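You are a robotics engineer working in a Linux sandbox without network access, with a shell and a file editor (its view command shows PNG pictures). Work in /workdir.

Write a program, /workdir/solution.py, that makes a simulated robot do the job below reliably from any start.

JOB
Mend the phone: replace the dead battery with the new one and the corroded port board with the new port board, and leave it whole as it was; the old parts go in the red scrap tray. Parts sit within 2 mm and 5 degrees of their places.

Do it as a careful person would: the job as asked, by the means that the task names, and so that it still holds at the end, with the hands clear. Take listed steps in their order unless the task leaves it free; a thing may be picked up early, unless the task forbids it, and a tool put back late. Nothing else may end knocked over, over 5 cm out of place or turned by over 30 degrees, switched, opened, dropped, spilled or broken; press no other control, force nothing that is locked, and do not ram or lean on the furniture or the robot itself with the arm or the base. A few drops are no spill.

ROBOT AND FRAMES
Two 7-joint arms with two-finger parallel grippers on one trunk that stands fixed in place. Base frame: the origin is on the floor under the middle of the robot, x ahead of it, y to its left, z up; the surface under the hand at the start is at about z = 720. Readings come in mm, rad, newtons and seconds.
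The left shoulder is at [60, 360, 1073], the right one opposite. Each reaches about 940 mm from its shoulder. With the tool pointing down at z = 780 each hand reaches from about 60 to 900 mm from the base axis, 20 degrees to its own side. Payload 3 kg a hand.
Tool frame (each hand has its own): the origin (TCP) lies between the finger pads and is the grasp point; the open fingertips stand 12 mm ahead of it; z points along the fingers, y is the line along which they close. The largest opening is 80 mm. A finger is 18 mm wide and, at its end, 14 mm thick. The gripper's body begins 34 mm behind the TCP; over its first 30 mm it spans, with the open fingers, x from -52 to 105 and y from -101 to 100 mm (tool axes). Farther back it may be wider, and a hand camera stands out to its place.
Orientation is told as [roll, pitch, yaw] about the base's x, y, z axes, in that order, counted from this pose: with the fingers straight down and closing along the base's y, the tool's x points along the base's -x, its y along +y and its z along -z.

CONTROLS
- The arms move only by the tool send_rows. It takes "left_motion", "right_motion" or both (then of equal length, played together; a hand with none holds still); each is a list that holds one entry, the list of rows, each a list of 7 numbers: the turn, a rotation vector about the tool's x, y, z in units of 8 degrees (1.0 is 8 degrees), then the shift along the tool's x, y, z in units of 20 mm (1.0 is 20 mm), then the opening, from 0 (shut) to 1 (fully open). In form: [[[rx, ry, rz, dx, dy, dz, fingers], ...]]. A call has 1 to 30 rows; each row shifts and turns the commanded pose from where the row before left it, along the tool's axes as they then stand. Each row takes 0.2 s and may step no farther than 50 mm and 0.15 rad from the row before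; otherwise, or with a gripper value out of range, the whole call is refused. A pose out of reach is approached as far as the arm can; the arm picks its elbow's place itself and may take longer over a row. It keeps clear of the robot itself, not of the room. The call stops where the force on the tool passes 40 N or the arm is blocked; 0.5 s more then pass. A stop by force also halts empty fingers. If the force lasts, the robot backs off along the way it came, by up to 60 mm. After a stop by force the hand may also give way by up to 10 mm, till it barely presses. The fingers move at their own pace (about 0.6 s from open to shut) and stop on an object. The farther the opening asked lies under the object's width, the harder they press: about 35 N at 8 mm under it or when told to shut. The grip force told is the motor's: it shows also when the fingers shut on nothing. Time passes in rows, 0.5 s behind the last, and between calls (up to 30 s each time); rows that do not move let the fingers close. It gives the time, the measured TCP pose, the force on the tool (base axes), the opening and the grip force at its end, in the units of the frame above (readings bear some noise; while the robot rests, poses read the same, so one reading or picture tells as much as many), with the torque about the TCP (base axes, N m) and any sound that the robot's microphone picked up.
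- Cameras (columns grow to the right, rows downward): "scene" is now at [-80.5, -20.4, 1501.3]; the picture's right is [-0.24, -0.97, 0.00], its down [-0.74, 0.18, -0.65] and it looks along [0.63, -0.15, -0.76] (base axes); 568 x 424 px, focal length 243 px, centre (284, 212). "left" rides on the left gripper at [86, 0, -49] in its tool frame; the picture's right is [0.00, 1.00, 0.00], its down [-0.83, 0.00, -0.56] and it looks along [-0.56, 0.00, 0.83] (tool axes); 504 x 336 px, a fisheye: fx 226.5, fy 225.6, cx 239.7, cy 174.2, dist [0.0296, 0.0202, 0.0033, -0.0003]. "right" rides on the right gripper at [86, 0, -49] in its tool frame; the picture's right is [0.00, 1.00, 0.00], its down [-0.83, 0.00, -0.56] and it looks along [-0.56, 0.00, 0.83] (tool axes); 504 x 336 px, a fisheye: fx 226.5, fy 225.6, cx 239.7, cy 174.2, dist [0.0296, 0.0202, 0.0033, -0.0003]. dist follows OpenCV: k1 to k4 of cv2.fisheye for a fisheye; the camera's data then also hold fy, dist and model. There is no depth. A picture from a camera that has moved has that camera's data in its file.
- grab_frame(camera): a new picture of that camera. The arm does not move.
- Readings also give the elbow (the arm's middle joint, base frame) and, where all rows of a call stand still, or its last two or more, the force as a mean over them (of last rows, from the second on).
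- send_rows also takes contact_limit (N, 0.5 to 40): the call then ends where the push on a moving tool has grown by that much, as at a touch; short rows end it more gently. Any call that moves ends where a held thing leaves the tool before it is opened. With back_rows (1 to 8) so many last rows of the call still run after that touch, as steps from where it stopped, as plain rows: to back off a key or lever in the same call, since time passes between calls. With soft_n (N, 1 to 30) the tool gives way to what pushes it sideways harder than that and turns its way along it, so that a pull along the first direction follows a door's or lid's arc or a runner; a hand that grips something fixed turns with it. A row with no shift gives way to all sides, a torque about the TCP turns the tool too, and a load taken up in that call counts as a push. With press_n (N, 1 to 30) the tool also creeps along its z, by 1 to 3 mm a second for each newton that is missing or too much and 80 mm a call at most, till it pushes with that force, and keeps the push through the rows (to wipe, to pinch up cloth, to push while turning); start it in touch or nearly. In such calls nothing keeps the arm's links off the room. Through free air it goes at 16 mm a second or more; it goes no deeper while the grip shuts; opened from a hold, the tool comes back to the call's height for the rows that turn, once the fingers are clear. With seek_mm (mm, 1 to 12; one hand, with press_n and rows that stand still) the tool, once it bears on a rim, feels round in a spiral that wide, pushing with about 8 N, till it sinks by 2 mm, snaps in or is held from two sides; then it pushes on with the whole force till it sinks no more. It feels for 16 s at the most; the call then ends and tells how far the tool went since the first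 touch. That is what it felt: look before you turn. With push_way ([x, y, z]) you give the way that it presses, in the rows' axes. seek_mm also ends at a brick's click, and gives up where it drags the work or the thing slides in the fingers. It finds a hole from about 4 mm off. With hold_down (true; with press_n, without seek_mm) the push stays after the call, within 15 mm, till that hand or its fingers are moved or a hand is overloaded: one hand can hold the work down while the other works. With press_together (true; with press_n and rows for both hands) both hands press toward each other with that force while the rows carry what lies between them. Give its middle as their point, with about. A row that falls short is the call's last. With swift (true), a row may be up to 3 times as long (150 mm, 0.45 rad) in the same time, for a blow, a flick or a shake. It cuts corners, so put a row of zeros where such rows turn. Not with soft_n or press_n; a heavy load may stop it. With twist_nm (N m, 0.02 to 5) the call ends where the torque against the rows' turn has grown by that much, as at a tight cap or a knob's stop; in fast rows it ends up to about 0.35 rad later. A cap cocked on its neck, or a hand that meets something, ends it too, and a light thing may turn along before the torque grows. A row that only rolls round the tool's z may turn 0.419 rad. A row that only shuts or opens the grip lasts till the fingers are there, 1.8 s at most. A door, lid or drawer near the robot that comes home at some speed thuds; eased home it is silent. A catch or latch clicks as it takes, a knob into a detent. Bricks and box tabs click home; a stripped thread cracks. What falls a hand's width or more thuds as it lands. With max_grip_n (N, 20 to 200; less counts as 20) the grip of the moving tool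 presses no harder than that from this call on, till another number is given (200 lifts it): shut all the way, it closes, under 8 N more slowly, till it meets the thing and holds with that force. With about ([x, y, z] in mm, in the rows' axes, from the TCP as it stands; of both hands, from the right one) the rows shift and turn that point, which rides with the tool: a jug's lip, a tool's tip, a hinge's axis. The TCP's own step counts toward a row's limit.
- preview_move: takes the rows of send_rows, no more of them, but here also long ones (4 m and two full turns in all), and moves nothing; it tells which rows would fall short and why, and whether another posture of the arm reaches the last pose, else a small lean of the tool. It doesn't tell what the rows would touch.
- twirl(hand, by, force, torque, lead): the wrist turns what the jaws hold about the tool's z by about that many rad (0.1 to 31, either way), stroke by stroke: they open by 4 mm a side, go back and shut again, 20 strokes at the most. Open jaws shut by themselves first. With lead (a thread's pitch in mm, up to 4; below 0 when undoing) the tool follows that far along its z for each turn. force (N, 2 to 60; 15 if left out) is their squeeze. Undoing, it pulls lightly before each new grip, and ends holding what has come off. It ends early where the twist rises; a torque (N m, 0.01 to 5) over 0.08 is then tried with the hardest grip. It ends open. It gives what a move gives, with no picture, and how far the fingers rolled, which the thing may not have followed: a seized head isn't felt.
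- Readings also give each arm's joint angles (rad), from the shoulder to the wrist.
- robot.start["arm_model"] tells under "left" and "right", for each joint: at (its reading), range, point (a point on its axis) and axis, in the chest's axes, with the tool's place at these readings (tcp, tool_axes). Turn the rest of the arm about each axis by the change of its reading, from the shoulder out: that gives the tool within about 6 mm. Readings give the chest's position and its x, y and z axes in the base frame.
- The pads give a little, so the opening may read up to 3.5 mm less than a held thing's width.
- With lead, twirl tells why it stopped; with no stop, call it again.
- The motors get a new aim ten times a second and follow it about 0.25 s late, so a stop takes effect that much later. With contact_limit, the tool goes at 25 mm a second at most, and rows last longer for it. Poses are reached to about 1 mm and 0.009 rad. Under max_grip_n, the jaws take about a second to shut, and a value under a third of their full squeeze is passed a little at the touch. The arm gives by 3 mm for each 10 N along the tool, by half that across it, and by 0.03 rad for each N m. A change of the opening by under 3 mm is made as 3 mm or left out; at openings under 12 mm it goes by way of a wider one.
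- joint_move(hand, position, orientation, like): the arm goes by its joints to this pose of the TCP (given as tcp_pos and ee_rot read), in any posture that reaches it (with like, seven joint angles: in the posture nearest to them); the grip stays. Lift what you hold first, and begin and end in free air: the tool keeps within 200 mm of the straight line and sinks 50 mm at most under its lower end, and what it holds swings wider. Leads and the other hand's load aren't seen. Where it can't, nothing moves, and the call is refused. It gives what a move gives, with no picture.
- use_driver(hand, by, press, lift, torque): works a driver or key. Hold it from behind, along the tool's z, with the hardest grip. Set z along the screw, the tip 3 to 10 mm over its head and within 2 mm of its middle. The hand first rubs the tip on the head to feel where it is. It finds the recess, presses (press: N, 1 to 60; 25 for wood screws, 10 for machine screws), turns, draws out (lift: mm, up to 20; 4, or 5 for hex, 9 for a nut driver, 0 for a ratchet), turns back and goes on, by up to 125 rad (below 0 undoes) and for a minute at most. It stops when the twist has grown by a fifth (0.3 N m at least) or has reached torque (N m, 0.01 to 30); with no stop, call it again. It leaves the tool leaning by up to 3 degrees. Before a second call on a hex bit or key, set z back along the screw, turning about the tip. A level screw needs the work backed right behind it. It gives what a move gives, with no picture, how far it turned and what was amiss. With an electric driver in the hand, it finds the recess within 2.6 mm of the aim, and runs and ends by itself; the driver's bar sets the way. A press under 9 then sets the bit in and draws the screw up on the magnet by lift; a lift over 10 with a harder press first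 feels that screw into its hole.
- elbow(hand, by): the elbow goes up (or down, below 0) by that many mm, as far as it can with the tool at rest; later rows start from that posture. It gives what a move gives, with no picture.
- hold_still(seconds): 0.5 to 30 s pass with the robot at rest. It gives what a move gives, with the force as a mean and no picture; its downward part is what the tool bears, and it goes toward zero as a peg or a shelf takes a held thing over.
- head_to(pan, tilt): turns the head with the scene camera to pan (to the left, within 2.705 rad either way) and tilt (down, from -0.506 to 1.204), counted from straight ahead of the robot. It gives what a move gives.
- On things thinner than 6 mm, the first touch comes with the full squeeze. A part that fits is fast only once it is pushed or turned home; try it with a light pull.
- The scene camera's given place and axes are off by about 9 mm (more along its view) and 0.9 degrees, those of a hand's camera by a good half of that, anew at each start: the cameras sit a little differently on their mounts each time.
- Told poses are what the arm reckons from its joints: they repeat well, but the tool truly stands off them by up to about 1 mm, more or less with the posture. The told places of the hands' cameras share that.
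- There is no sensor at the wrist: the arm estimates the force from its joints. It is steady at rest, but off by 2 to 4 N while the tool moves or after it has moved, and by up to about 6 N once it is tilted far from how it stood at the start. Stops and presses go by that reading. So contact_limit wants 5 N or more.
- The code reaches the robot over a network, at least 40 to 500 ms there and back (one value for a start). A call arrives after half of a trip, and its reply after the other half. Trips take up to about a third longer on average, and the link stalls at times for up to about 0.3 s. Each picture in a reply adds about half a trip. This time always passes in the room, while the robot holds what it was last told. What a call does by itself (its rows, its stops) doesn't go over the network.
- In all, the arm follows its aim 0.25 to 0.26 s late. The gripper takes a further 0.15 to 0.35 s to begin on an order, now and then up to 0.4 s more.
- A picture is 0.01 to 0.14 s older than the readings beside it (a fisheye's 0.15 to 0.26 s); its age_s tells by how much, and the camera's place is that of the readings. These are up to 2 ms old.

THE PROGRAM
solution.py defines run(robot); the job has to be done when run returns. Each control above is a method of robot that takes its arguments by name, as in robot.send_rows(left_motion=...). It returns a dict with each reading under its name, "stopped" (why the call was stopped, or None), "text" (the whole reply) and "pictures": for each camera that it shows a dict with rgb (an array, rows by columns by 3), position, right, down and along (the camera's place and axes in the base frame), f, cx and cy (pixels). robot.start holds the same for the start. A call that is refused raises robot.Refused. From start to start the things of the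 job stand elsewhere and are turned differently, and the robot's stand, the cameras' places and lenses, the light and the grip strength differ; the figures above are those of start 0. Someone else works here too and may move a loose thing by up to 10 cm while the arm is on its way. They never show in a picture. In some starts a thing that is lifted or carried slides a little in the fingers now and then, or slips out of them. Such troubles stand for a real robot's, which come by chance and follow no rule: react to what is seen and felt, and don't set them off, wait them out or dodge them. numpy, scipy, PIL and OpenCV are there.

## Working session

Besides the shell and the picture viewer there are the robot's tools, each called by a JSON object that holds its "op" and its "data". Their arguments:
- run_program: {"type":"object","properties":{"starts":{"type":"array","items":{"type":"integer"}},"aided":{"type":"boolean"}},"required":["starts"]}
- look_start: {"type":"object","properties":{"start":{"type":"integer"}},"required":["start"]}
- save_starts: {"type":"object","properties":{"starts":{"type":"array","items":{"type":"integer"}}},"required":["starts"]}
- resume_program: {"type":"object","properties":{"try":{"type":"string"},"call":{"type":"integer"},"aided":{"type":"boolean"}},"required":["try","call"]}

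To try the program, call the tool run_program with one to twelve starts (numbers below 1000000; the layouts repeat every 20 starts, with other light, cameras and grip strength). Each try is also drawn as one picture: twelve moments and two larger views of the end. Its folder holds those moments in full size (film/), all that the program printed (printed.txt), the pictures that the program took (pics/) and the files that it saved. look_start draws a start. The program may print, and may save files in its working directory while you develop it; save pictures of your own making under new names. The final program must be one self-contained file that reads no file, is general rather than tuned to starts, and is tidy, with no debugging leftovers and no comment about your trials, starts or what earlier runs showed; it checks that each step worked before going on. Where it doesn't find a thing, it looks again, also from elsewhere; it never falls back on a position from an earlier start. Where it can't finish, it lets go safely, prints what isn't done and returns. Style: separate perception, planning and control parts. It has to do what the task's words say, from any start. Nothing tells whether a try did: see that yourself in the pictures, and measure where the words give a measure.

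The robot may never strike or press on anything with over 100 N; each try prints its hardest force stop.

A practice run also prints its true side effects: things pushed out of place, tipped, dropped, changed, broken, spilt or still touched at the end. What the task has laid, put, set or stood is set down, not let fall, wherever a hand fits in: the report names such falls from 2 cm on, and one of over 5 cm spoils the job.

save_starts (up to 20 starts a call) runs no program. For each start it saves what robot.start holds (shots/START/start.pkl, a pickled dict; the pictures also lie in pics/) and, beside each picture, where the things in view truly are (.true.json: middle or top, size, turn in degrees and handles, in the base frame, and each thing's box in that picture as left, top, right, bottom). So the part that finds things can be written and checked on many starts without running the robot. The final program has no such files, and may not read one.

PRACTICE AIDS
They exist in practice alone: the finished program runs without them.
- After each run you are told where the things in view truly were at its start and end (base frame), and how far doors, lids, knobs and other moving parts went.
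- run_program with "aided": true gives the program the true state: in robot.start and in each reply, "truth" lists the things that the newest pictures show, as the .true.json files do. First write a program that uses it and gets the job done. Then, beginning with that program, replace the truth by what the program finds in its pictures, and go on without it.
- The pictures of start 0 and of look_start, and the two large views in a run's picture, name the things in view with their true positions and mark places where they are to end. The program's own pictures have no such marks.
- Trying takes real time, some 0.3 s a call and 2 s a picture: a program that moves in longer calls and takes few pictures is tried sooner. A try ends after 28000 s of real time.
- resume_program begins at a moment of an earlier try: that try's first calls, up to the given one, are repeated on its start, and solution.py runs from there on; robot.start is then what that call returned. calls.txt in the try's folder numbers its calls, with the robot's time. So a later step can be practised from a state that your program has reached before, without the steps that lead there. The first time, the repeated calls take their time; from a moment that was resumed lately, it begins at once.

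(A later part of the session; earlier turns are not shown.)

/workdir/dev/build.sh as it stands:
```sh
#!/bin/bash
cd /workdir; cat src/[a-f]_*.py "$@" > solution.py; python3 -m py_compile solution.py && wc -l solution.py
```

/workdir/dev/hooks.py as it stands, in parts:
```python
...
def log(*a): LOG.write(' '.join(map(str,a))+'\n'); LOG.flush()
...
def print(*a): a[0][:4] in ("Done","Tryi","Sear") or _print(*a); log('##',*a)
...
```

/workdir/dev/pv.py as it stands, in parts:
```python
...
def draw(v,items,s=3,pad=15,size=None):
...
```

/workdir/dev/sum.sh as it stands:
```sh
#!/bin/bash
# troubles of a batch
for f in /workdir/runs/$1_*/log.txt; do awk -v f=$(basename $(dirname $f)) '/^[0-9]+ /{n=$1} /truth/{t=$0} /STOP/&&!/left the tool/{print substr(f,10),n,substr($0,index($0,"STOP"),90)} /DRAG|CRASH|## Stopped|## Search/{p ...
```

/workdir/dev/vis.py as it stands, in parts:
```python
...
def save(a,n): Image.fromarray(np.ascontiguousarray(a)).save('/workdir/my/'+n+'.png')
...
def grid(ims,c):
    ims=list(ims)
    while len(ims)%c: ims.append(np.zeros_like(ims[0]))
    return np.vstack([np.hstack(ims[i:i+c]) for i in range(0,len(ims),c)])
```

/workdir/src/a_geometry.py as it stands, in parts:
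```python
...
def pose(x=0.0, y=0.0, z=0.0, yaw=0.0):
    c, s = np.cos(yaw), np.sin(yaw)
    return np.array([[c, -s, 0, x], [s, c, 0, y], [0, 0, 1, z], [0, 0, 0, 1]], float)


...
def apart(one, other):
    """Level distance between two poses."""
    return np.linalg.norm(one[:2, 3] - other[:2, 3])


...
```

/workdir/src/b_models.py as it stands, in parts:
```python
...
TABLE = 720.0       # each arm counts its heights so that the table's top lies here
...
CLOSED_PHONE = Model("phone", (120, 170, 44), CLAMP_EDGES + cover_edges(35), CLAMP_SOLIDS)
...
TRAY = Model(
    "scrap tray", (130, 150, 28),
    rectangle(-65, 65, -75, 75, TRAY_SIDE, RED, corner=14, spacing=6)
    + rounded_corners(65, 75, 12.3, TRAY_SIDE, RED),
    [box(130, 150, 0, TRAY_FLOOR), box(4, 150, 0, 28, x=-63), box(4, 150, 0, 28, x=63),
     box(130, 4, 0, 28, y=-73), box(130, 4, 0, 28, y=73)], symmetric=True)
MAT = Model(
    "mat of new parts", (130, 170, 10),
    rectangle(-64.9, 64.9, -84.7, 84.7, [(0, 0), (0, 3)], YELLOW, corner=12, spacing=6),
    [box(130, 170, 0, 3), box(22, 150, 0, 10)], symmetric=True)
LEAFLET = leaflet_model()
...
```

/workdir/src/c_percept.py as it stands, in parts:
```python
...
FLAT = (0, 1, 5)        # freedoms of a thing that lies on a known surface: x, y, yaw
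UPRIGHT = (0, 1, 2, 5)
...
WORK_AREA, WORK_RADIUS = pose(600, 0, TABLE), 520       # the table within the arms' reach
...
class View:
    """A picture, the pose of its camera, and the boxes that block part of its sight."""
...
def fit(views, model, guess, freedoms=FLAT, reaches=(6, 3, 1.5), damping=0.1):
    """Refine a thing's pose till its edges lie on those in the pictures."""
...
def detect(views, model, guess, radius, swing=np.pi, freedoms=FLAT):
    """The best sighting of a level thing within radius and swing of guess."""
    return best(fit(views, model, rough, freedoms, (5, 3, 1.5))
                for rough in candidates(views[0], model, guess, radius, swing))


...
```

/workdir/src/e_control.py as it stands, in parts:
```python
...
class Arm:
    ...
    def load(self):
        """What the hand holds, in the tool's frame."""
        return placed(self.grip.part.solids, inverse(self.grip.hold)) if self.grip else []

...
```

{"op": "run_program", "data": {"starts": [420,421,423,425,427,430,433,438], "aided": true}}

```text
start 420: the program ran to its end; ended at 690 s after 344 calls; force stops 0; side effects: none; picture: runs/026_start420/film.png
truly, at the start (base frame, mm): new port board middle [411.0, -92.0, 732.0], turned -160.0 degrees; new battery middle [452.0, -166.0, 732.0], turned -145.0 degrees; back cover middle [610.0, -18.0, 759.0], turned -180.0 degrees; red scrap tray top [805.0, -143.0, 724.0], turned -180.0 degrees; leaflet middle [648.0, -401.0, 853.0], turned -180.0 degrees; clamped phone middle [610.0, -27.0, 740.0], turned -180.0 degrees; red scrap tray middle [805.0, -143.0, 734.0], turned -180.0 degrees; new parts mat middle [435.0, -136.0, 725.0], turned -151.0 degrees
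truly, at the end (base frame, mm): new port board middle [610.0, 31.0, 757.0], turned -180.0 degrees; new battery middle [610.0, -12.0, 758.0], turned -180.0 degrees; back cover middle [610.0, -18.0, 759.0], turned 180.0 degrees; dead battery middle [804.0, -174.0, 726.0], turned -180.0 degrees; corroded port board middle [805.0, -127.0, 726.0], turned 180.0 degrees; red scrap tray top [805.0, -143.0, 724.0], turned -180.0 degrees; leaflet middle [648.0, -401.0, 853.0], turned -180.0 degrees

start 421: the program ran to its end; ended at 528 s after 355 calls; force stops 0; side effects: none; picture: runs/026_start421/film.png
truly, at the start (base frame, mm): new port board middle [382.0, -177.0, 732.0], turned 153.0 degrees; new battery middle [355.0, -257.0, 732.0], turned 168.0 degrees; back cover middle [560.0, -118.0, 759.0], turned -180.0 degrees; red scrap tray top [755.0, -243.0, 724.0], turned -180.0 degrees; leaflet middle [489.0, -457.0, 853.0], turned -180.0 degrees; new parts mat middle [366.0, -224.0, 725.0], turned 162.0 degrees; clamped phone middle [560.0, -127.0, 740.0], turned -180.0 degrees; red scrap tray middle [755.0, -243.0, 734.0], turned -180.0 degrees
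truly, at the end (base frame, mm): new port board middle [560.0, -68.0, 757.0], turned -180.0 degrees; new battery middle [560.0, -112.0, 758.0], turned -180.0 degrees; back cover middle [560.0, -118.0, 759.0], turned -180.0 degrees; dead battery middle [755.0, -274.0, 726.0], turned 180.0 degrees; corroded port board middle [742.0, -204.0, 726.0], turned -171.0 degrees; red scrap tray top [755.0, -243.0, 724.0], turned -180.0 degrees; leaflet middle [489.0, -457.0, 853.0], turned -180.0 degrees; new parts mat middle [366.0, -224.0, 725.0], turned 162.0 degrees

start 423: the program ran to its end; ended at 647 s after 368 calls; force stops 0; side effects: none; picture: runs/026_start423/film.png
truly, at the start (base frame, mm): new port board middle [391.0, -73.0, 732.0], turned 180.0 degrees; new battery middle [405.0, -157.0, 732.0], turned -165.0 degrees; back cover middle [560.0, -18.0, 759.0], turned -180.0 degrees; red scrap tray top [755.0, -143.0, 724.0], turned -180.0 degrees; leaflet middle [619.0, -359.0, 853.0], turned 177.0 degrees; new parts mat middle [399.0, -123.0, 725.0], turned -171.0 degrees; clamped phone middle [560.0, -27.0, 740.0], turned -180.0 degrees; red scrap tray middle [755.0, -143.0, 734.0], turned -180.0 degrees
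truly, at the end (base frame, mm): new port board middle [559.0, 31.0, 757.0], turned -180.0 degrees; new battery middle [560.0, -12.0, 758.0], turned -180.0 degrees; back cover middle [559.0, -18.0, 759.0], turned -180.0 degrees; dead battery middle [755.0, -111.0, 726.0], turned -180.0 degrees; corroded port board middle [755.0, -167.0, 726.0], turned -180.0 degrees; red scrap tray top [755.0, -143.0, 724.0], turned -180.0 degrees; leaflet middle [619.0, -359.0, 853.0], turned 177.0 degrees

start 425: the program ran to its end; ended at 616 s after 375 calls; force stops 0; side effects: none; picture: runs/026_start425/film.png
truly, at the start (base frame, mm): new port board middle [507.0, -133.0, 732.0], turned 142.0 degrees; new battery middle [465.0, -207.0, 732.0], turned 157.0 degrees; back cover middle [660.0, -18.0, 759.0], turned -180.0 degrees; red scrap tray top [855.0, -143.0, 724.0], turned -180.0 degrees; leaflet middle [764.0, -398.0, 853.0], turned 180.0 degrees; new parts mat middle [482.0, -177.0, 725.0], turned 151.0 degrees; clamped phone middle [660.0, -27.0, 740.0], turned -180.0 degrees; red scrap tray middle [855.0, -143.0, 734.0], turned -180.0 degrees
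truly, at the end (base frame, mm): new port board middle [659.0, 31.0, 757.0], turned 180.0 degrees; new battery middle [659.0, -11.0, 758.0], turned -180.0 degrees; back cover middle [659.0, -18.0, 759.0], turned -180.0 degrees; dead battery middle [862.0, -174.0, 726.0], turned 1.0 degrees; red scrap tray top [852.0, -142.0, 724.0], turned -180.0 degrees; new parts mat middle [482.0, -177.0, 725.0], turned 151.0 degrees

start 427: the program ran to its end; ended at 698 s after 411 calls; force stops 0; side effects: none; picture: runs/026_start427/film.png
truly, at the start (base frame, mm): new port board middle [698.0, -151.0, 732.0], turned -85.0 degrees; new battery middle [780.0, -130.0, 732.0], turned -70.0 degrees; back cover middle [718.0, 60.0, 759.0], turned -90.0 degrees; red scrap tray top [843.0, 255.0, 724.0], turned -90.0 degrees; camera bezel middle [633.0, 460.0, 731.0], turned -78.0 degrees; camera module middle [698.0, 459.0, 734.0], turned 105.0 degrees; clamped phone middle [727.0, 60.0, 740.0], turned -90.0 degrees; red scrap tray middle [843.0, 255.0, 734.0], turned -90.0 degrees; dual sim holder middle [757.0, 458.0, 731.0], turned 87.0 degrees; new parts mat middle [746.0, -138.0, 725.0], turned -76.0 degrees; charge port board middle [818.0, 459.0, 732.0], turned 78.0 degrees; ribbed drying mat middle [758.0, 505.0, 725.0], turned -90.0 degrees; camera bezel middle [638.0, 552.0, 731.0], turned -108.0 degrees; camera bezel middle [695.0, 551.0, 731.0], turned 77.0 degrees; charge port board middle [883.0, 458.0, 732.0], turned -107.0 degrees; dual sim holder middle [756.0, 552.0, 731.0], turned -92.0 degrees
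truly, at the end (base frame, mm): back cover middle [718.0, 60.0, 759.0], turned -90.0 degrees; dead battery middle [810.0, 256.0, 726.0], turned -90.0 degrees; corroded port board middle [828.0, 296.0, 726.0], turned 0.0 degrees; red scrap tray top [843.0, 255.0, 724.0], turned -90.0 degrees

start 430: the program ran to its end; ended at 778 s after 416 calls; force stops 0; side effects: none; picture: runs/026_start430/film.png
truly, at the start (base frame, mm): new port board middle [459.0, -149.0, 732.0], turned -175.0 degrees; new battery middle [479.0, -232.0, 732.0], turned -160.0 degrees; back cover middle [660.0, -118.0, 759.0], turned -180.0 degrees; red scrap tray top [855.0, -243.0, 724.0], turned -180.0 degrees; leaflet middle [723.0, -439.0, 853.0], turned 180.0 degrees; new parts mat middle [471.0, -198.0, 725.0], turned -166.0 degrees; clamped phone middle [660.0, -127.0, 740.0], turned -180.0 degrees
truly, at the end (base frame, mm): new port board middle [660.0, -69.0, 757.0], turned 180.0 degrees; new battery middle [660.0, -112.0, 758.0], turned -180.0 degrees; back cover middle [660.0, -118.0, 759.0], turned -180.0 degrees; dead battery middle [827.0, -242.0, 726.0], turned 90.0 degrees; corroded port board middle [852.0, -203.0, 726.0], turned 179.0 degrees; red scrap tray top [850.0, -243.0, 724.0], turned 180.0 degrees; new parts mat middle [471.0, -198.0, 725.0], turned -166.0 degrees

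start 433: the program ran to its end; ended at 650 s after 390 calls; force stops 0; side effects: none; picture: runs/026_start433/film.png
truly, at the start (base frame, mm): new port board middle [362.0, -43.0, 732.0], turned 170.0 degrees; new battery middle [361.0, -128.0, 732.0], turned -175.0 degrees; back cover middle [560.0, -18.0, 759.0], turned -180.0 degrees; red scrap tray top [755.0, -143.0, 724.0], turned -180.0 degrees; leaflet middle [578.0, -410.0, 853.0], turned 176.0 degrees; red scrap tray middle [755.0, -143.0, 734.0], turned -180.0 degrees; clamped phone middle [560.0, -27.0, 740.0], turned -180.0 degrees
truly, at the end (base frame, mm): new port board middle [560.0, 31.0, 757.0], turned 180.0 degrees; new battery middle [560.0, -12.0, 758.0], turned -180.0 degrees; back cover middle [560.0, -18.0, 759.0], turned 180.0 degrees; dead battery middle [754.0, -174.0, 726.0], turned 180.0 degrees; corroded port board middle [754.0, -112.0, 726.0], turned 180.0 degrees; red scrap tray top [755.0, -143.0, 724.0], turned -180.0 degrees; leaflet middle [578.0, -410.0, 853.0], turned 176.0 degrees

start 438: the program ran to its end; ended at 519 s after 350 calls; force stops 0; side effects: none; picture: runs/026_start438/film.png
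truly, at the start (base frame, mm): new port board middle [351.0, -89.0, 732.0], turned 165.0 degrees; new battery middle [342.0, -174.0, 732.0], turned 180.0 degrees; back cover middle [560.0, -18.0, 759.0], turned -180.0 degrees; red scrap tray top [755.0, -143.0, 724.0], turned -180.0 degrees; leaflet middle [638.0, -393.0, 853.0], turned -172.0 degrees; new parts mat middle [346.0, -139.0, 725.0], turned 174.0 degrees; clamped phone middle [560.0, -27.0, 740.0], turned -180.0 degrees; red scrap tray middle [755.0, -143.0, 734.0], turned -180.0 degrees
truly, at the end (base frame, mm): new port board middle [560.0, 31.0, 757.0], turned -180.0 degrees; new battery middle [560.0, -12.0, 758.0], turned -180.0 degrees; back cover middle [560.0, -18.0, 759.0], turned -179.0 degrees; dead battery middle [786.0, -109.0, 726.0], turned 180.0 degrees; corroded port board middle [754.0, -167.0, 726.0], turned 180.0 degrees; red scrap tray top [755.0, -143.0, 724.0], turned -180.0 degrees; leaflet middle [638.0, -393.0, 853.0], turned -172.0 degrees
```

```bash
cd /workdir && dev/sum.sh 026 | head -50
```

```text
420 103 DRAG-CROWD none
420 END 344 drops 0
421 102 DRAG-CROWD none
421 138  16 (right hand): the held thing left the too |  corroded port board [ 742. -204. 726. -171. 0.]
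421 202  5 (right hand): the held thing left the tool |  new battery [ 357. -245. 732. 165. 0.]
421 END 355 drops 0
423 102 DRAG-CROWD loudspeaker to back cover 54
423 END 368 drops 0
425 101 DRAG-CROWD back cover to loudspeaker 30
425 END 375 drops 0
427 103 DRAG-CROWD back cover to coil plate 53
427 298 the fingers did not get down round the coil plate. |  coil plate [694. 363. 723. -90. 0.]
427 END 411 drops 0
430 48  14 (right hand): the held thing left the too |  back cover [ 561. -61. 735. -120. 9.]
430 116 DRAG-CROWD back cover to coil plate 61
430 292 the fingers did not get down round the coil plate. |  loudspeaker [660. -69. 760. 180. 0.]
430 END 416 drops 0
433 102 DRAG-CROWD back cover to loudspeaker 30
433 228 the fingers did not get down round the loudspeaker. |  new battery [ 560. -12. 758. -180. 0.]
433 END 390 drops 0
438 103 DRAG-CROWD none
438 END 350 drops 0
```

```bash
cd /workdir && echo real slips $(cat runs/0*/log.txt | grep -c "STOP.*left the to") faked $(cat runs/0*/log.txt | grep -c "   DROP") runs $(ls runs/0*/log.txt | wc -l); python3 - <<'EOF'
import glob,re,numpy as np
for f in sorted(glob.glob('/workdir/runs/0*/log.txt')):
    n=0; out={}; why=''
    for l in open(f):
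        m=re.match(r'(\d+) ',l)
        if m: n=int(m[1])
        if '   DROP' in l: why='faked'
        elif 'STOP' in l and 'left the to' in l: why='real'
        m=re.match(r'\s+truth (.*?) \[(.*)\]',l)
        if m:
            v=np.array(m[2].split(),float)
            if v[4]>55: out[m[1]]=(n,v[2],v[4],why)
            elif m[1] in out and n-out[m[1]][0]<4: del out[m[1]]
    for k,v in out.items(): print(f[14:27],k,*v)
EOF
grep -l "## Stopped" runs/01[5-9]*/log.txt runs/02*/log.txt | while read f; do echo $(basename $(dirname $f)) $(grep "## Stopped" $f); done
```

```text
real slips 49 faked 101 runs 111
019_start201/ loudspeaker 253 749.0 157.0 faked
019_start210/ corroded port board 170 722.0 180.0 faked
019_start212/ dead battery 131 722.0 180.0 faked
019_start215/ coil plate 59 723.0 180.0 faked
016_start107 ## Stopped: the coil plate is nowhere to be seen.
017_start203 ## Stopped: no hand can get at the back cover.
017_start204 ## Stopped: no hand can get at the back cover.
017_start210 ## Stopped: no hand can get at the back cover.
017_start214 ## Stopped: no hand can get at the dead battery.
017_start216 ## Stopped: no hand can get at the back cover.
019_start201 ## Stopped: the loudspeaker did not get to its place.
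019_start210 ## Stopped: the corroded port board is nowhere to be seen.
019_start212 ## Stopped: the dead battery is nowhere to be seen.
019_start215 ## Stopped: the coil plate is nowhere to be seen.
019_start216 ## Stopped: the right hand does not reach [472. -68. 792.].
023_start405 ## Stopped: 12 attempts were not enough.
023_start407 ## Stopped: 12 attempts were not enough.
025_start407 ## Stopped: 12 attempts were not enough.
```

```bash
cd /workdir && awk '/^[0-9]+ /{n=$1} /truth coil|STOP|## |SPOT.*coil/{print n, $0}' runs/016_start107/log.txt | sed 's/  */ /g' | cut -c1-150 | head -24; dev/build.sh; awk 'length>100{print FILENAME": "FNR}' solution.py; python3 -m pyflakes solution.py 2>&1 | head
```

```text
47 ## Done: take off the back cover.
51 SPOT 51 coil plate 0.91 [711.9 59. 755.5 0. 0. -90. ] vs guess [0.3 0.1 0. 0.2] seat [ 0. -0. 0. 0. 0. 0.2] 0.2s
57 truth coil plate [712. 60. 768. -90. 0.]
58 truth coil plate [694. 276. 768. -90. 0.]
59 truth coil plate [695. 276. 730. -90. 0.]
61 truth coil plate [694. 276. 723. -90. 0.]
66 SPOT 66 coil plate 1.00 [694.6 275.7 720. 0. 0. -90.1] vs guess [ 0. 0.2 0. -0.1] 0.1s
66 ## Done: take out the coil plate.
85 ## Done: take out the loudspeaker.
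109 ## Done: put the dead battery in the scrap tray.
129 ## Done: put the corroded port board in the scrap tray.
178 ## Done: fit the new port board.
203 ## Done: fit the new battery.
237 ## Done: refit the loudspeaker.
241 SPOT 241 coil plate 0.45 [694.6 276.3 720. 0. 0. -90. ] vs guess [-0.6 0. 0. 0.1] 2.1s
241 ## Searching for the coil plate.
243 SPOT 243 coil plate 1.00 [694.2 276.7 720. 0. 0. -90.1] vs guess [-0.9 -0.3 0. -0. ] 0.2s
247 SPOT 247 coil plate 0.44 [694.3 276.3 720. 0. 0. -89.9] vs guess [0.4 0.1 0. 0.2] 2.5s
250 SPOT 250 coil plate 1.00 [694.2 275.7 720. 0. 0. -89.4] vs guess [-0. -0.4 0. 0.7] 0.1s
255 SPOT 255 coil plate 0.43 [694.5 276.1 720. 0. 0. -90. ] vs guess [-0.4 0.4 0. -0.6] 1.8s
258 SPOT 258 coil plate 1.00 [693.8 276.1 720. 0. 0. -89.7] vs guess [-0.4 -0.8 0. 0.4] 0.1s
263 SPOT 263 coil plate 0.42 [694.5 276.3 720. 0. 0. -89.8] vs guess [-0.3 0.8 0. -0.1] 1.6s
265 SPOT 265 coil plate 1.00 [694.7 276.3 720. 0. 0. -90.1] vs guess [ -0.8 130.1 0. -0. ] 0.5s
269 SPOT 269 coil plate 0.47 [694.6 276.2 720. 0. 0. -90. ] vs guess [ 0.2 -0.1 0. 0.1] 1.8s
1510 solution.py
python3.13: No module named pyflakes
```

```bash
cd /workdir && dev/build.sh && python3 - <<'EOF'
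import ast,re
s=open('/workdir/solution.py').read(); t=ast.parse(s); names=set()
for n in ast.walk(t):
    if isinstance(n,(ast.FunctionDef,ast.ClassDef)): names.add(n.name)
    elif isinstance(n,ast.Name) and isinstance(n.ctx,ast.Store): names.add(n.id)
    elif isinstance(n,ast.Attribute) and isinstance(n.ctx,ast.Store): names.add(n.attr)
    elif isinstance(n,ast.alias): names.add(n.asname or n.name)
    elif isinstance(n,ast.arg): names.add(n.arg)
print('used once:',[n for n in names if len(re.findall(r'\b'+n+r'\b',s))<2])
for n in ast.walk(t):
    if isinstance(n,ast.FunctionDef):
        loads={x.id for x in ast.walk(n) if isinstance(x,ast.Name) and isinstance(x.ctx,ast.Load)}
        un=[x for x in [a.arg for a in n.args.args]+[x.id for x in ast.walk(n) if isinstance(x,ast.Name) and isinstance(x.ctx,ast.Store)] if x not in loads and x not in('self','_')]
        if un: print(n.name,un)
EOF
grep -n -i "truth\|pickle\|open(\|trial\|debug\|log(" solution.py; mkdir -p old/src_027 && cp src/*.py old/src_027/; md5sum solution.py
```

```text
1510 solution.py
used once: ['__post_init__']
candidates ['score', 'score']
606:        tone = np.log(cv2.GaussianBlur(image, (0, 0), 1).clip(0) + 10)
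6832c24d68ca4a67671474255a8b04a9  solution.py
```

{"op": "run_program", "data": {"starts": [500,501,502,503,504,505,506,507,508,509,510,511]}}

```text
start 500: the program ran to its end; ended at 532 s after 350 calls; force stops 0; side effects: none; picture: runs/027_start500/film.png
truly, at the start (base frame, mm): new port board middle [411.0, -92.0, 732.0], turned -160.0 degrees; new battery middle [452.0, -167.0, 732.0], turned -145.0 degrees; back cover middle [610.0, -18.0, 759.0], turned -180.0 degrees; red scrap tray top [805.0, -143.0, 724.0], turned -180.0 degrees; leaflet middle [648.0, -401.0, 853.0], turned -180.0 degrees; clamped phone middle [610.0, -27.0, 740.0], turned -180.0 degrees; new parts mat middle [435.0, -136.0, 725.0], turned -151.0 degrees; red scrap tray middle [805.0, -143.0, 734.0], turned -180.0 degrees
truly, at the end (base frame, mm): new port board middle [610.0, 31.0, 757.0], turned 180.0 degrees; new battery middle [610.0, -12.0, 758.0], turned -180.0 degrees; back cover middle [610.0, -18.0, 759.0], turned -180.0 degrees; dead battery middle [804.0, -174.0, 726.0], turned 180.0 degrees; corroded port board middle [805.0, -128.0, 726.0], turned -180.0 degrees; red scrap tray top [805.0, -143.0, 724.0], turned -180.0 degrees; leaflet middle [648.0, -401.0, 853.0], turned -180.0 degrees
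Done: take off the back cover.
Done: take out the coil plate.
Done: take out the loudspeaker.
Done: put the dead battery in the scrap tray.
Done: put the corroded port board in the scrap tray.
Done: fit the new port board.
Done: fit the new battery.
Done: refit the loudspeaker.
Done: refit the coil plate.
Done: refit the back cover.
Done: see that the dead battery is still in the tray.
Done: see that the corroded port board is still in the tray.

start 501: the program ran to its end; ended at 528 s after 342 calls; force stops 0; side effects: none; picture: runs/027_start501/film.png
truly, at the start (base frame, mm): new port board middle [382.0, -177.0, 732.0], turned 153.0 degrees; new battery middle [355.0, -257.0, 732.0], turned 168.0 degrees; back cover middle [560.0, -118.0, 759.0], turned -180.0 degrees; red scrap tray top [755.0, -243.0, 724.0], turned -180.0 degrees; leaflet middle [489.0, -457.0, 853.0], turned -180.0 degrees; clamped phone middle [560.0, -127.0, 740.0], turned -180.0 degrees; new parts mat middle [366.0, -224.0, 725.0], turned 162.0 degrees
truly, at the end (base frame, mm): new port board middle [560.0, -69.0, 757.0], turned 180.0 degrees; new battery middle [560.0, -112.0, 758.0], turned 180.0 degrees; back cover middle [560.0, -118.0, 759.0], turned 180.0 degrees; dead battery middle [755.0, -275.0, 726.0], turned 180.0 degrees; corroded port board middle [755.0, -211.0, 726.0], turned 180.0 degrees; red scrap tray top [755.0, -243.0, 724.0], turned -180.0 degrees; leaflet middle [489.0, -457.0, 853.0], turned -180.0 degrees; new parts mat middle [366.0, -224.0, 725.0], turned 162.0 degrees
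Done: take off the back cover.
Done: take out the coil plate.
Done: take out the loudspeaker.
Done: put the dead battery in the scrap tray.
Done: put the corroded port board in the scrap tray.
Done: fit the new port board.
Done: fit the new battery.
Done: refit the loudspeaker.
Done: refit the coil plate.
Done: refit the back cover.
Done: see that the dead battery is still in the tray.
Done: see that the corroded port board is still in the tray.

start 502: the program ran to its end; ended at 528 s after 343 calls; force stops 0; side effects: none; picture: runs/027_start502/film.png
truly, at the start (base frame, mm): new port board middle [379.0, -7.0, 732.0], turned 168.0 degrees; new battery middle [374.0, -92.0, 732.0], turned -177.0 degrees; back cover middle [560.0, -18.0, 759.0], turned -180.0 degrees; red scrap tray top [755.0, -143.0, 724.0], turned -180.0 degrees; leaflet middle [534.0, -376.0, 853.0], turned -168.0 degrees; clamped phone middle [560.0, -27.0, 740.0], turned -180.0 degrees; new parts mat middle [376.0, -57.0, 725.0], turned 177.0 degrees; red scrap tray middle [755.0, -143.0, 734.0], turned -180.0 degrees
truly, at the end (base frame, mm): new port board middle [559.0, 31.0, 757.0], turned -180.0 degrees; new battery middle [560.0, -12.0, 758.0], turned -180.0 degrees; back cover middle [560.0, -18.0, 759.0], turned -180.0 degrees; dead battery middle [755.0, -111.0, 726.0], turned -180.0 degrees; corroded port board middle [715.0, -127.0, 726.0], turned 90.0 degrees; red scrap tray top [755.0, -143.0, 724.0], turned -180.0 degrees; leaflet middle [534.0, -376.0, 853.0], turned -168.0 degrees
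Done: take off the back cover.
Done: take out the coil plate.
Done: take out the loudspeaker.
Done: put the dead battery in the scrap tray.
Done: put the corroded port board in the scrap tray.
Done: fit the new port board.
Done: fit the new battery.
Done: refit the loudspeaker.
Done: refit the coil plate.
Done: refit the back cover.
Done: see that the dead battery is still in the tray.
Done: see that the corroded port board is still in the tray.

start 503: the program ran to its end; ended at 612 s after 350 calls; force stops 0; side effects: none; picture: runs/027_start503/film.png
truly, at the start (base frame, mm): new port board middle [391.0, -73.0, 732.0], turned 180.0 degrees; new battery middle [405.0, -157.0, 732.0], turned -165.0 degrees; back cover middle [560.0, -18.0, 759.0], turned -180.0 degrees; red scrap tray top [755.0, -143.0, 724.0], turned -180.0 degrees; leaflet middle [619.0, -359.0, 853.0], turned 177.0 degrees; new parts mat middle [399.0, -123.0, 725.0], turned -171.0 degrees; clamped phone middle [560.0, -27.0, 740.0], turned -180.0 degrees; red scrap tray middle [755.0, -143.0, 734.0], turned -180.0 degrees; camera bezel middle [960.0, 68.0, 731.0], turned -168.0 degrees
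truly, at the end (base frame, mm): new port board middle [560.0, 31.0, 757.0], turned 180.0 degrees; new battery middle [560.0, -12.0, 758.0], turned -179.0 degrees; back cover middle [560.0, -18.0, 759.0], turned -180.0 degrees; dead battery middle [754.0, -112.0, 726.0], turned -180.0 degrees; corroded port board middle [755.0, -160.0, 726.0], turned -180.0 degrees; red scrap tray top [755.0, -143.0, 724.0], turned -180.0 degrees; leaflet middle [619.0, -359.0, 853.0], turned 177.0 degrees
Done: take off the back cover.
Done: take out the coil plate.
Done: take out the loudspeaker.
Done: put the dead battery in the scrap tray.
Done: put the corroded port board in the scrap tray.
Done: fit the new port board.
Done: fit the new battery.
Done: refit the loudspeaker.
Done: refit the coil plate.
Done: refit the back cover.
Done: see that the dead battery is still in the tray.
Done: see that the corroded port board is still in the tray.

start 504: the program ran to its end; ended at 521 s after 344 calls; force stops 0; side effects: none; picture: runs/027_start504/film.png
truly, at the start (base frame, mm): new port board middle [408.0, -184.0, 732.0], turned 171.0 degrees; new battery middle [409.0, -269.0, 732.0], turned -174.0 degrees; back cover middle [560.0, -68.0, 759.0], turned -180.0 degrees; red scrap tray top [755.0, -193.0, 724.0], turned -180.0 degrees; new parts mat middle [408.0, -234.0, 725.0], turned -180.0 degrees; leaflet middle [663.0, -445.0, 853.0], turned -179.0 degrees; clamped phone middle [560.0, -77.0, 740.0], turned -180.0 degrees; red scrap tray middle [755.0, -193.0, 734.0], turned -180.0 degrees
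truly, at the end (base frame, mm): new port board middle [559.0, -19.0, 757.0], turned 180.0 degrees; new battery middle [560.0, -62.0, 758.0], turned -180.0 degrees; back cover middle [560.0, -68.0, 759.0], turned -180.0 degrees; dead battery middle [754.0, -225.0, 726.0], turned -180.0 degrees; corroded port board middle [755.0, -162.0, 726.0], turned -180.0 degrees; red scrap tray top [755.0, -193.0, 724.0], turned -180.0 degrees; new parts mat middle [408.0, -234.0, 725.0], turned -180.0 degrees; leaflet middle [663.0, -445.0, 853.0], turned -179.0 degrees
Done: take off the back cover.
Done: take out the coil plate.
Done: take out the loudspeaker.
Done: put the dead battery in the scrap tray.
Done: put the corroded port board in the scrap tray.
Done: fit the new port board.
Done: fit the new battery.
Done: refit the loudspeaker.
Done: refit the coil plate.
Done: refit the back cover.
Done: see that the dead battery is still in the tray.
Done: see that the corroded port board is still in the tray.

start 505: the program ran to its end; ended at 662 s after 382 calls; force stops 0; side effects: none; picture: runs/027_start505/film.png
truly, at the start (base frame, mm): new port board middle [507.0, -133.0, 732.0], turned 142.0 degrees; new battery middle [465.0, -207.0, 732.0], turned 157.0 degrees; back cover middle [660.0, -18.0, 759.0], turned -180.0 degrees; red scrap tray top [855.0, -143.0, 724.0], turned -180.0 degrees; leaflet middle [764.0, -398.0, 853.0], turned 180.0 degrees; new parts mat middle [482.0, -177.0, 725.0], turned 151.0 degrees; clamped phone middle [660.0, -27.0, 740.0], turned -180.0 degrees; red scrap tray middle [855.0, -143.0, 734.0], turned -180.0 degrees
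truly, at the end (base frame, mm): new port board middle [660.0, 31.0, 757.0], turned -180.0 degrees; new battery middle [660.0, -12.0, 758.0], turned 180.0 degrees; back cover middle [660.0, -18.0, 759.0], turned 180.0 degrees; dead battery middle [834.0, -151.0, 726.0], turned 90.0 degrees; corroded port board middle [851.0, -112.0, 726.0], turned 179.0 degrees; red scrap tray top [849.0, -143.0, 724.0], turned 180.0 degrees; new parts mat middle [482.0, -177.0, 725.0], turned 151.0 degrees
Done: take off the back cover.
Done: take out the coil plate.
Done: take out the loudspeaker.
Done: put the dead battery in the scrap tray.
Done: put the corroded port board in the scrap tray.
Done: fit the new port board.
Done: fit the new battery.
Done: refit the loudspeaker.
Done: refit the coil plate.
Done: refit the back cover.
Done: see that the dead battery is still in the tray.
Done: see that the corroded port board is still in the tray.

start 506: the program ran to its end; ended at 538 s after 344 calls; force stops 0; side effects: none; picture: runs/027_start506/film.png
truly, at the start (base frame, mm): new port board middle [368.0, 31.0, 732.0], turned 164.0 degrees; new battery middle [358.0, -54.0, 732.0], turned 179.0 degrees; back cover middle [560.0, -18.0, 759.0], turned -180.0 degrees; red scrap tray top [755.0, -143.0, 724.0], turned -180.0 degrees; leaflet middle [635.0, -395.0, 853.0], turned -171.0 degrees; red scrap tray middle [755.0, -143.0, 734.0], turned -180.0 degrees; clamped phone middle [560.0, -27.0, 740.0], turned -180.0 degrees; new parts mat middle [362.0, -19.0, 725.0], turned 173.0 degrees
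truly, at the end (base frame, mm): new port board middle [560.0, 31.0, 757.0], turned -180.0 degrees; new battery middle [560.0, -12.0, 758.0], turned 180.0 degrees; back cover middle [560.0, -18.0, 759.0], turned -180.0 degrees; dead battery middle [755.0, -175.0, 726.0], turned -180.0 degrees; corroded port board middle [755.0, -112.0, 726.0], turned -180.0 degrees; red scrap tray top [755.0, -143.0, 724.0], turned -180.0 degrees; leaflet middle [635.0, -395.0, 853.0], turned -171.0 degrees
Done: take off the back cover.
Done: take out the coil plate.
Done: take out the loudspeaker.
Done: put the dead battery in the scrap tray.
Done: put the corroded port board in the scrap tray.
Done: fit the new port board.
Done: fit the new battery.
Done: refit the loudspeaker.
Done: refit the coil plate.
Done: refit the back cover.
Done: see that the dead battery is still in the tray.
Done: see that the corroded port board is still in the tray.

start 507: the program ran to its end; ended at 634 s after 391 calls; force stops 0; side effects: none; picture: runs/027_start507/film.png
truly, at the start (base frame, mm): new port board middle [698.0, -151.0, 732.0], turned -85.0 degrees; new battery middle [780.0, -130.0, 732.0], turned -70.0 degrees; back cover middle [718.0, 60.0, 759.0], turned -90.0 degrees; red scrap tray top [843.0, 255.0, 724.0], turned -90.0 degrees; new parts mat middle [746.0, -138.0, 725.0], turned -76.0 degrees; clamped phone middle [727.0, 60.0, 740.0], turned -90.0 degrees; camera bezel middle [633.0, 460.0, 731.0], turned -78.0 degrees; camera module middle [698.0, 459.0, 734.0], turned 105.0 degrees; red scrap tray middle [843.0, 255.0, 734.0], turned -90.0 degrees; dual sim holder middle [757.0, 458.0, 731.0], turned 87.0 degrees; camera bezel middle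 [638.0, 552.0, 731.0], turned -108.0 degrees; charge port board middle [818.0, 459.0, 732.0], turned 78.0 degrees; ribbed drying mat middle [758.0, 505.0, 725.0], turned -90.0 degrees; camera bezel middle [695.0, 551.0, 731.0], turned 77.0 degrees
truly, at the end (base frame, mm): back cover middle [718.0, 60.0, 759.0], turned -90.0 degrees; dead battery middle [812.0, 255.0, 726.0], turned -90.0 degrees; corroded port board middle [828.0, 294.0, 726.0], turned 0.0 degrees; red scrap tray top [843.0, 255.0, 724.0], turned -90.0 degrees
Done: take off the back cover.
Done: take out the coil plate.
Done: take out the loudspeaker.
Done: put the dead battery in the scrap tray.
Done: put the corroded port board in the scrap tray.
Done: fit the new port board.
Done: fit the new battery.
Done: refit the loudspeaker.
Done: refit the coil plate.
Done: refit the back cover.
Done: see that the dead battery is still in the tray.
Done: see that the corroded port board is still in the tray.

start 508: the program ran to its end; ended at 537 s after 345 calls; force stops 0; side effects: none; picture: runs/027_start508/film.png
truly, at the start (base frame, mm): new port board middle [429.0, -85.0, 732.0], turned 180.0 degrees; new battery middle [442.0, -169.0, 732.0], turned -165.0 degrees; back cover middle [610.0, -18.0, 759.0], turned -180.0 degrees; red scrap tray top [805.0, -143.0, 724.0], turned -180.0 degrees; leaflet middle [542.0, -364.0, 853.0], turned -173.0 degrees; new parts mat middle [436.0, -134.0, 725.0], turned -171.0 degrees; clamped phone middle [610.0, -27.0, 740.0], turned -180.0 degrees; red scrap tray middle [805.0, -143.0, 734.0], turned -180.0 degrees
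truly, at the end (base frame, mm): new port board middle [610.0, 31.0, 757.0], turned -180.0 degrees; new battery middle [610.0, -12.0, 758.0], turned -180.0 degrees; back cover middle [610.0, -18.0, 759.0], turned -180.0 degrees; dead battery middle [805.0, -174.0, 726.0], turned -180.0 degrees; corroded port board middle [805.0, -128.0, 726.0], turned -180.0 degrees; red scrap tray top [805.0, -143.0, 724.0], turned -180.0 degrees; leaflet middle [542.0, -364.0, 853.0], turned -173.0 degrees
Done: take off the back cover.
Done: take out the coil plate.
Done: take out the loudspeaker.
Done: put the dead battery in the scrap tray.
Done: put the corroded port board in the scrap tray.
Done: fit the new port board.
Done: fit the new battery.
Done: refit the loudspeaker.
Done: refit the coil plate.
Done: refit the back cover.
Done: see that the dead battery is still in the tray.
Done: see that the corroded port board is still in the tray.

start 509: the program ran to its end; ended at 518 s after 341 calls; force stops 0; side effects: none; picture: runs/027_start509/film.png
truly, at the start (base frame, mm): new port board middle [347.0, -51.0, 732.0], turned 168.0 degrees; new battery middle [342.0, -136.0, 732.0], turned -177.0 degrees; back cover middle [560.0, -18.0, 759.0], turned -180.0 degrees; red scrap tray top [755.0, -143.0, 724.0], turned -180.0 degrees; leaflet middle [531.0, -390.0, 853.0], turned -170.0 degrees; clamped phone middle [560.0, -27.0, 740.0], turned -180.0 degrees; new parts mat middle [344.0, -101.0, 725.0], turned 177.0 degrees; red scrap tray middle [755.0, -143.0, 734.0], turned -180.0 degrees
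truly, at the end (base frame, mm): new port board middle [559.0, 31.0, 757.0], turned -180.0 degrees; new battery middle [560.0, -12.0, 758.0], turned -180.0 degrees; back cover middle [560.0, -18.0, 759.0], turned -180.0 degrees; dead battery middle [754.0, -111.0, 726.0], turned -180.0 degrees; corroded port board middle [714.0, -160.0, 726.0], turned 90.0 degrees; red scrap tray top [755.0, -143.0, 724.0], turned -180.0 degrees; leaflet middle [531.0, -390.0, 853.0], turned -170.0 degrees
Done: take off the back cover.
Done: take out the coil plate.
Done: take out the loudspeaker.
Done: put the dead battery in the scrap tray.
Done: put the corroded port board in the scrap tray.
Done: fit the new port board.
Done: fit the new battery.
Done: refit the loudspeaker.
Done: refit the coil plate.
Done: refit the back cover.
Done: see that the dead battery is still in the tray.
Done: see that the corroded port board is still in the tray.

start 510: the program ran to its end; ended at 644 s after 353 calls; force stops 0; side effects: none; picture: runs/027_start510/film.png
truly, at the start (base frame, mm): new port board middle [459.0, -149.0, 732.0], turned -175.0 degrees; new battery middle [479.0, -232.0, 732.0], turned -160.0 degrees; back cover middle [660.0, -118.0, 759.0], turned -180.0 degrees; red scrap tray top [855.0, -243.0, 724.0], turned -180.0 degrees; new parts mat middle [471.0, -198.0, 725.0], turned -166.0 degrees; leaflet middle [723.0, -439.0, 853.0], turned 180.0 degrees; clamped phone middle [660.0, -127.0, 740.0], turned -180.0 degrees
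truly, at the end (base frame, mm): new port board middle [661.0, -69.0, 757.0], turned 180.0 degrees; new battery middle [660.0, -112.0, 758.0], turned -180.0 degrees; back cover middle [660.0, -118.0, 759.0], turned 180.0 degrees; dead battery middle [828.0, -258.0, 726.0], turned 90.0 degrees; corroded port board middle [852.0, -211.0, 726.0], turned -180.0 degrees; red scrap tray top [849.0, -243.0, 724.0], turned 180.0 degrees; new parts mat middle [471.0, -198.0, 725.0], turned -166.0 degrees
Done: take off the back cover.
Done: take out the coil plate.
Done: take out the loudspeaker.
Done: put the dead battery in the scrap tray.
Done: put the corroded port board in the scrap tray.
Done: fit the new port board.
Done: fit the new battery.
Done: refit the loudspeaker.
Done: refit the coil plate.
Done: refit the back cover.
Searching for the dead battery.
Done: see that the dead battery is still in the tray.
Done: see that the corroded port board is still in the tray.

start 511: the program ran to its end; ended at 25 s after 13 calls; force stops 0; side effects: none; picture: runs/027_start511/film.png
truly, at the start (base frame, mm): new port board middle [379.0, -51.0, 732.0], turned 160.0 degrees; new battery middle [363.0, -134.0, 732.0], turned 175.0 degrees; back cover middle [560.0, -68.0, 759.0], turned -180.0 degrees; red scrap tray top [755.0, -193.0, 724.0], turned -180.0 degrees; leaflet middle [511.0, -397.0, 853.0], turned -179.0 degrees; clamped phone middle [560.0, -77.0, 740.0], turned -180.0 degrees; new parts mat middle [369.0, -100.0, 725.0], turned 169.0 degrees; red scrap tray middle [755.0, -193.0, 734.0], turned -180.0 degrees; camera bezel middle [960.0, 18.0, 731.0], turned -168.0 degrees
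truly, at the end (base frame, mm): new port board middle [379.0, -51.0, 732.0], turned 160.0 degrees; new battery middle [363.0, -134.0, 732.0], turned 175.0 degrees; back cover middle [560.0, -68.0, 759.0], turned -180.0 degrees; red scrap tray top [755.0, -193.0, 724.0], turned -180.0 degrees; leaflet middle [511.0, -397.0, 853.0], turned -179.0 degrees
Looking again: the scrap tray is not in sight.
Looking again: the mat of new parts is not in sight.
Looking again: the phone is not in sight.
Looking again: the scrap tray is not in sight.
Looking again: the phone is not in sight.
Stopped: the phone, the scrap tray and the new parts were not all found.
Not done: take off the back cover; take out the coil plate; take out the loudspeaker; put the dead battery in the scrap tray; put the corroded port board in the scrap tray; fit the new port board; fit the new battery; refit the loudspeaker; refit the coil plate; refit the back cover; see that the dead battery is still in the tray; see that the corroded port board is still in the tray.
```

```bash
cd /workdir && ls runs/027_start511/pics; cat runs/027_start511/pics/*scene.json | head -c 600; echo; cat dev/vis.py; ls shots | tr '\n' ' '; ls runs/*/s0*.pkl | wc -l
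```

```text
000_left.json
000_left.png
000_right.json
000_right.png
000_scene.json
000_scene.png
005_scene.json
005_scene.png
007_scene.json
007_scene.png
009_scene.json
009_scene.png
011_scene.json
011_scene.png
013_scene.json
013_scene.png
{"position": [-81.1, -17.9, 1499.8], "right": [-0.2101, -0.9777, 0.0], "down": [-0.7528, 0.1617, -0.6381], "along": [0.6239, -0.134, -0.7699], "f": 289.1, "cx": 284.0, "cy": 212.0, "age_s": 0.037}{"position": [-77.4, 0.0, 1502.3], "right": [-0.0001, -1.0, 0.0], "down": [-0.7514, 0.0001, -0.6599], "along": [0.6599, -0.0001, -0.7514], "f": 289.1, "cx": 284.0, "cy": 212.0, "age_s": 0.042}{"position": [-82.7, -29.8, 1502.3], "right": [-0.3441, -0.9389, 0.0], "down": [-0.7055, 0.2585, -0.6599], "along": [0.6196, -0.227, -0.7514], "f": 289.1, "cx": 284.0, "cy": 212.0, "age_s": 0.047}{"position": [-8
import numpy as np, cv2, pickle
from PIL import Image
def load(p): return pickle.load(open(p,'rb'))
def project(P,X):
    X=np.asarray(X,float)-P['position']
    x=X@P['right'];y=X@P['down'];z=X@P['along']
    if P.get('model')=='fisheye':
        r=np.hypot(x,y)+1e-12; th=np.arctan2(r,z); k=P['dist']; t2=th*th
        td=th*(1+t2*(k[0]+t2*(k[1]+t2*(k[2]+t2*k[3]))))
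        return np.stack([P['cx']+P['f']*td*x/r,P['cy']+P['fy']*td*y/r],-1)
    return np.stack([P['cx']+P['f']*x/z,P['cy']+P['f']*y/z],-1)
def ray(P,uv):
    uv=np.asarray(uv,float)
    x=(uv[...,0]-P['cx'])/P['f'];y=(uv[...,1]-P['cy'])/P.get('fy',P['f'])
    if P.get('model')=='fisheye':
        td=np.hypot(x,y)+1e-12; th=td.copy(); k=P['dist']
        for i in range(20):
            t2=th*th; th=td/(1+t2*(k[0]+t2*(k[1]+t2*(k[2]+t2*k[3]))))
        v=np.stack([np.sin(th)*x/td,np.sin(th)*y/td,np.cos(th)],-1)
    else:
        v=np.stack([x,y,np.ones_like(x)],-1); v/=np.linalg.norm(v,axis=-1,keepdims=True)
    return v@np.array([P['right'],P['down'],P['along']])
def onplane(P,uv,z):
    r=ray(P,uv); return P['position']+r*((z-P['position'][2])/r[...,2])[...,None]
def warp(P,o,ex,ey,w,h,s):
    u,v=np.meshgrid((np.arange(int(w*s))+.5)/s-w/2,(np.arange(int(h*s))+.5)/s-h/2)
    X=np.array(o,float)+u[...,None]*np.array(ex,float)+v[...,None]*np.array(ey,float)
    uv=project(P,X).astype(np.float32)
    return cv2.remap(P['rgb'],uv[...,0],uv[...,1],cv2.INTER_CUBIC)
def save(a,n): Image.fromarray(np.ascontiguousarray(a)).save('/workdir/my/'+n+'.png')
def big(a,s=2): return cv2.resize(a,None,fx=s,fy=s,interpolation=cv2.INTER_CUBIC)
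def grid(ims,c):
    ims=list(ims)
    while len(ims)%c: ims.append(np.zeros_like(ims[0]))
    return np.vstack([np.hstack(ims[i:i+c]) for i in range(0,len(ims),c)])
0 1 10 11 12 13 14 15 16 17 18 19 2 3 4 5 6 7 8 9 110
```

```bash
cd /workdir/dev && cat > sv.py <<'EOF'
exec(open('/workdir/dev/pv.py').read())
import json
from PIL import Image
def S(path):
    P=json.load(open(path+'.json')); P['rgb']=np.array(Image.open(path+'.png').convert('RGB')); return View(P)
EOF
cat > s1.py <<'EOF'
exec(open('/workdir/dev/sv.py').read())
TR={CLOSED_PHONE:pose(560,-68,TABLE,np.pi),TRAY:pose(755,-193,TABLE,np.pi),MAT:pose(369,-100,TABLE,np.radians(169))}
ims=[]
for n in (0,5,7,9,11,13):
    v=S('/workdir/runs/027_start511/pics/%03d_scene'%n); out=[]; items=[]
    for m,T in TR.items():
        s=detect([v],m,WORK_AREA,WORK_RADIUS); t=detect([v],m,T,40,.2); f=fit([v],m,t.pose,UPRIGHT); items.append((m,t.pose))
        out.append('%s %.2f d%.0f (near %.2f d%.0f; z %.2f %.0f)'%(m.name[:5],s.score,apart(s.pose,T),t.score,apart(t.pose,T),f.score,f.pose[2,3]-TABLE))
    print(n,*out)
    if n in (5,7): ims.append(draw(v,items,4,size=(640,720))[::-1,::-1])
save(grid(ims,2),'s1')
EOF
python3 s1.py
```

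```text
0 phone 0.78 d32 (near 0.78 d32; z 0.99 -30) scrap 0.61 d58 (near 0.57 d50; z 1.00 -43) mat o 0.50 d25 (near 0.50 d23; z 1.00 -29)
5 phone 0.82 d33 (near 0.82 d33; z 0.98 -26) scrap 0.57 d62 (near 0.52 d54; z 1.00 -46) mat o 0.50 d26 (near 0.50 d26; z 1.00 -28)
7 phone 0.84 d28 (near 0.84 d28; z 0.99 -27) scrap 0.70 d54 (near 0.51 d45; z 1.00 -42) mat o 0.50 d21 (near 0.50 d21; z 1.00 -28)
9 phone 0.77 d36 (near 0.77 d36; z 0.98 -29) scrap 0.58 d63 (near 0.52 d54; z 1.00 -41) mat o 0.50 d27 (near 0.50 d27; z 1.00 -25)
11 phone 0.82 d31 (near 0.83 d31; z 0.99 -28) scrap 0.56 d49 (near 0.49 d38; z 1.00 -44) mat o 0.50 d25 (near 0.50 d25; z 1.00 -27)
13 phone 0.76 d37 (near 0.76 d37; z 0.98 -31) scrap 0.51 d57 (near 0.51 d57; z 1.00 -47) mat o 0.50 d28 (near 0.50 d28; z 1.00 -29)
```

View /workdir/my/s1.png

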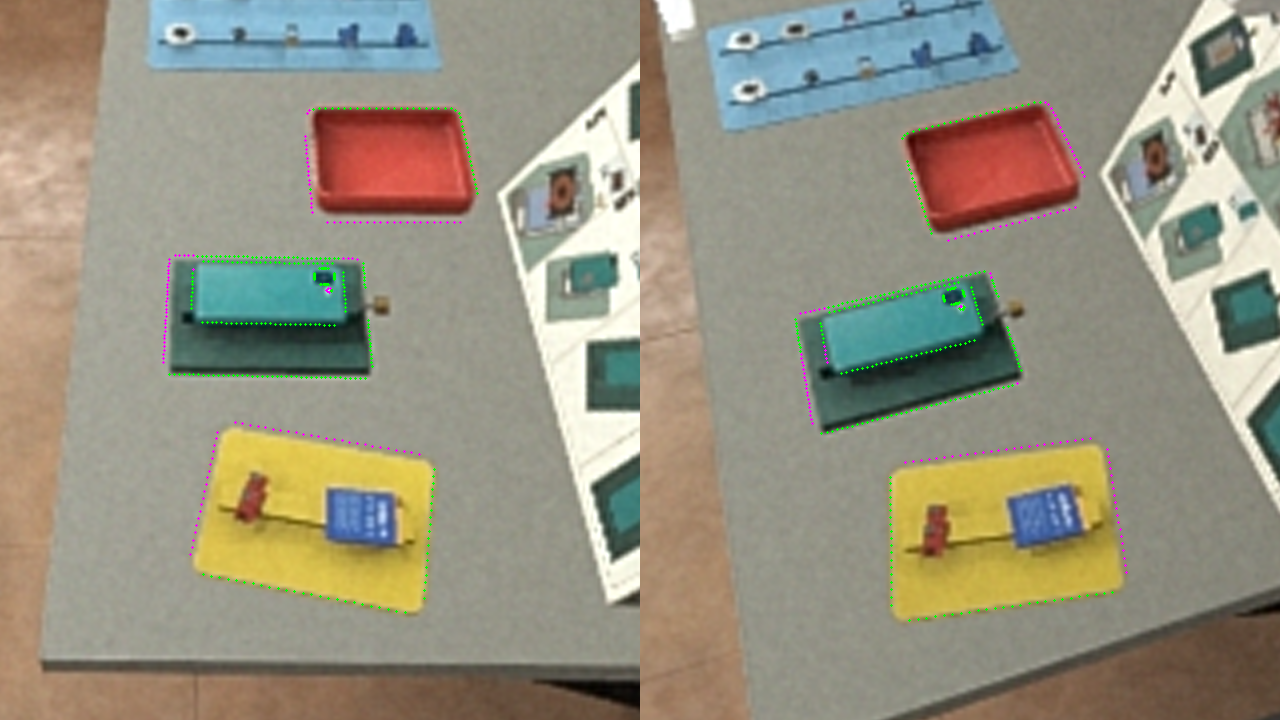

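```bash
cd /workdir/dev && ls ../shots/11/pics | tr '\n' ' '; nproc; cat > s2.py <<'EOF'
exec(open('/workdir/dev/sv.py').read())
import re, multiprocessing as mp
def truth(k):
    d={}
    for f in glob.glob('/workdir/shots/%d/pics/*.true.json'%(k%20)):
        j=json.load(open(f)); j=j if isinstance(j,list) else j.get('things',j)
        for t in j:
            if 'centre' in t: d[t['name']]=pose(*t['centre'][:2],TABLE,np.radians(t['yaw']))
    return d
def views():
    for f in sorted(glob.glob('/workdir/runs/*/s0*.pkl')): yield f
    for f in sorted(glob.glob('/workdir/runs/02[7-9]*/pics/005_scene.png')+glob.glob('/workdir/runs/03*/pics/005_scene.png')): yield f
def LV(f): return View(load(f)) if f.endswith('pkl') else S(f[:-4])
MS=(CLOSED_PHONE,TRAY,MAT,LEAFLET); NM=('back cover','red scrap tray','new parts mat','leaflet')
def one(f):
    v=LV(f); return f,[[detect([v],m,WORK_AREA,WORK_RADIUS,freedoms=fr) for m in MS] for fr in (FLAT,UPRIGHT)]
if __name__=='__main__':
    seen={}
    for f in views(): seen.setdefault(int(re.search(r'start(\d+)',f)[1]),f)
    with mp.Pool(4) as p: R=p.map(one,list(seen.values()))
    pickle.dump([(k,f,[[(s.pose,s.score) for s in row] for row in r]) for k,(f,r) in zip(seen,R)],open('/tmp/sv.pkl','wb')); print(len(R),truth(11).keys())
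EOF
time OMP_NUM_THREADS=1 python3 s2.py
```

```text
000_left.json 000_left.png 000_left.true.json 000_right.json 000_right.png 000_right.true.json 000_scene.json 000_scene.png 000_scene.true.json 2
101 dict_keys(['new port board', 'new battery', 'back cover', 'leaflet', 'clamped phone', 'red scrap tray', 'new parts mat'])
real	9m19.505s
user	18m3.685s
sys	0m11.823s
```

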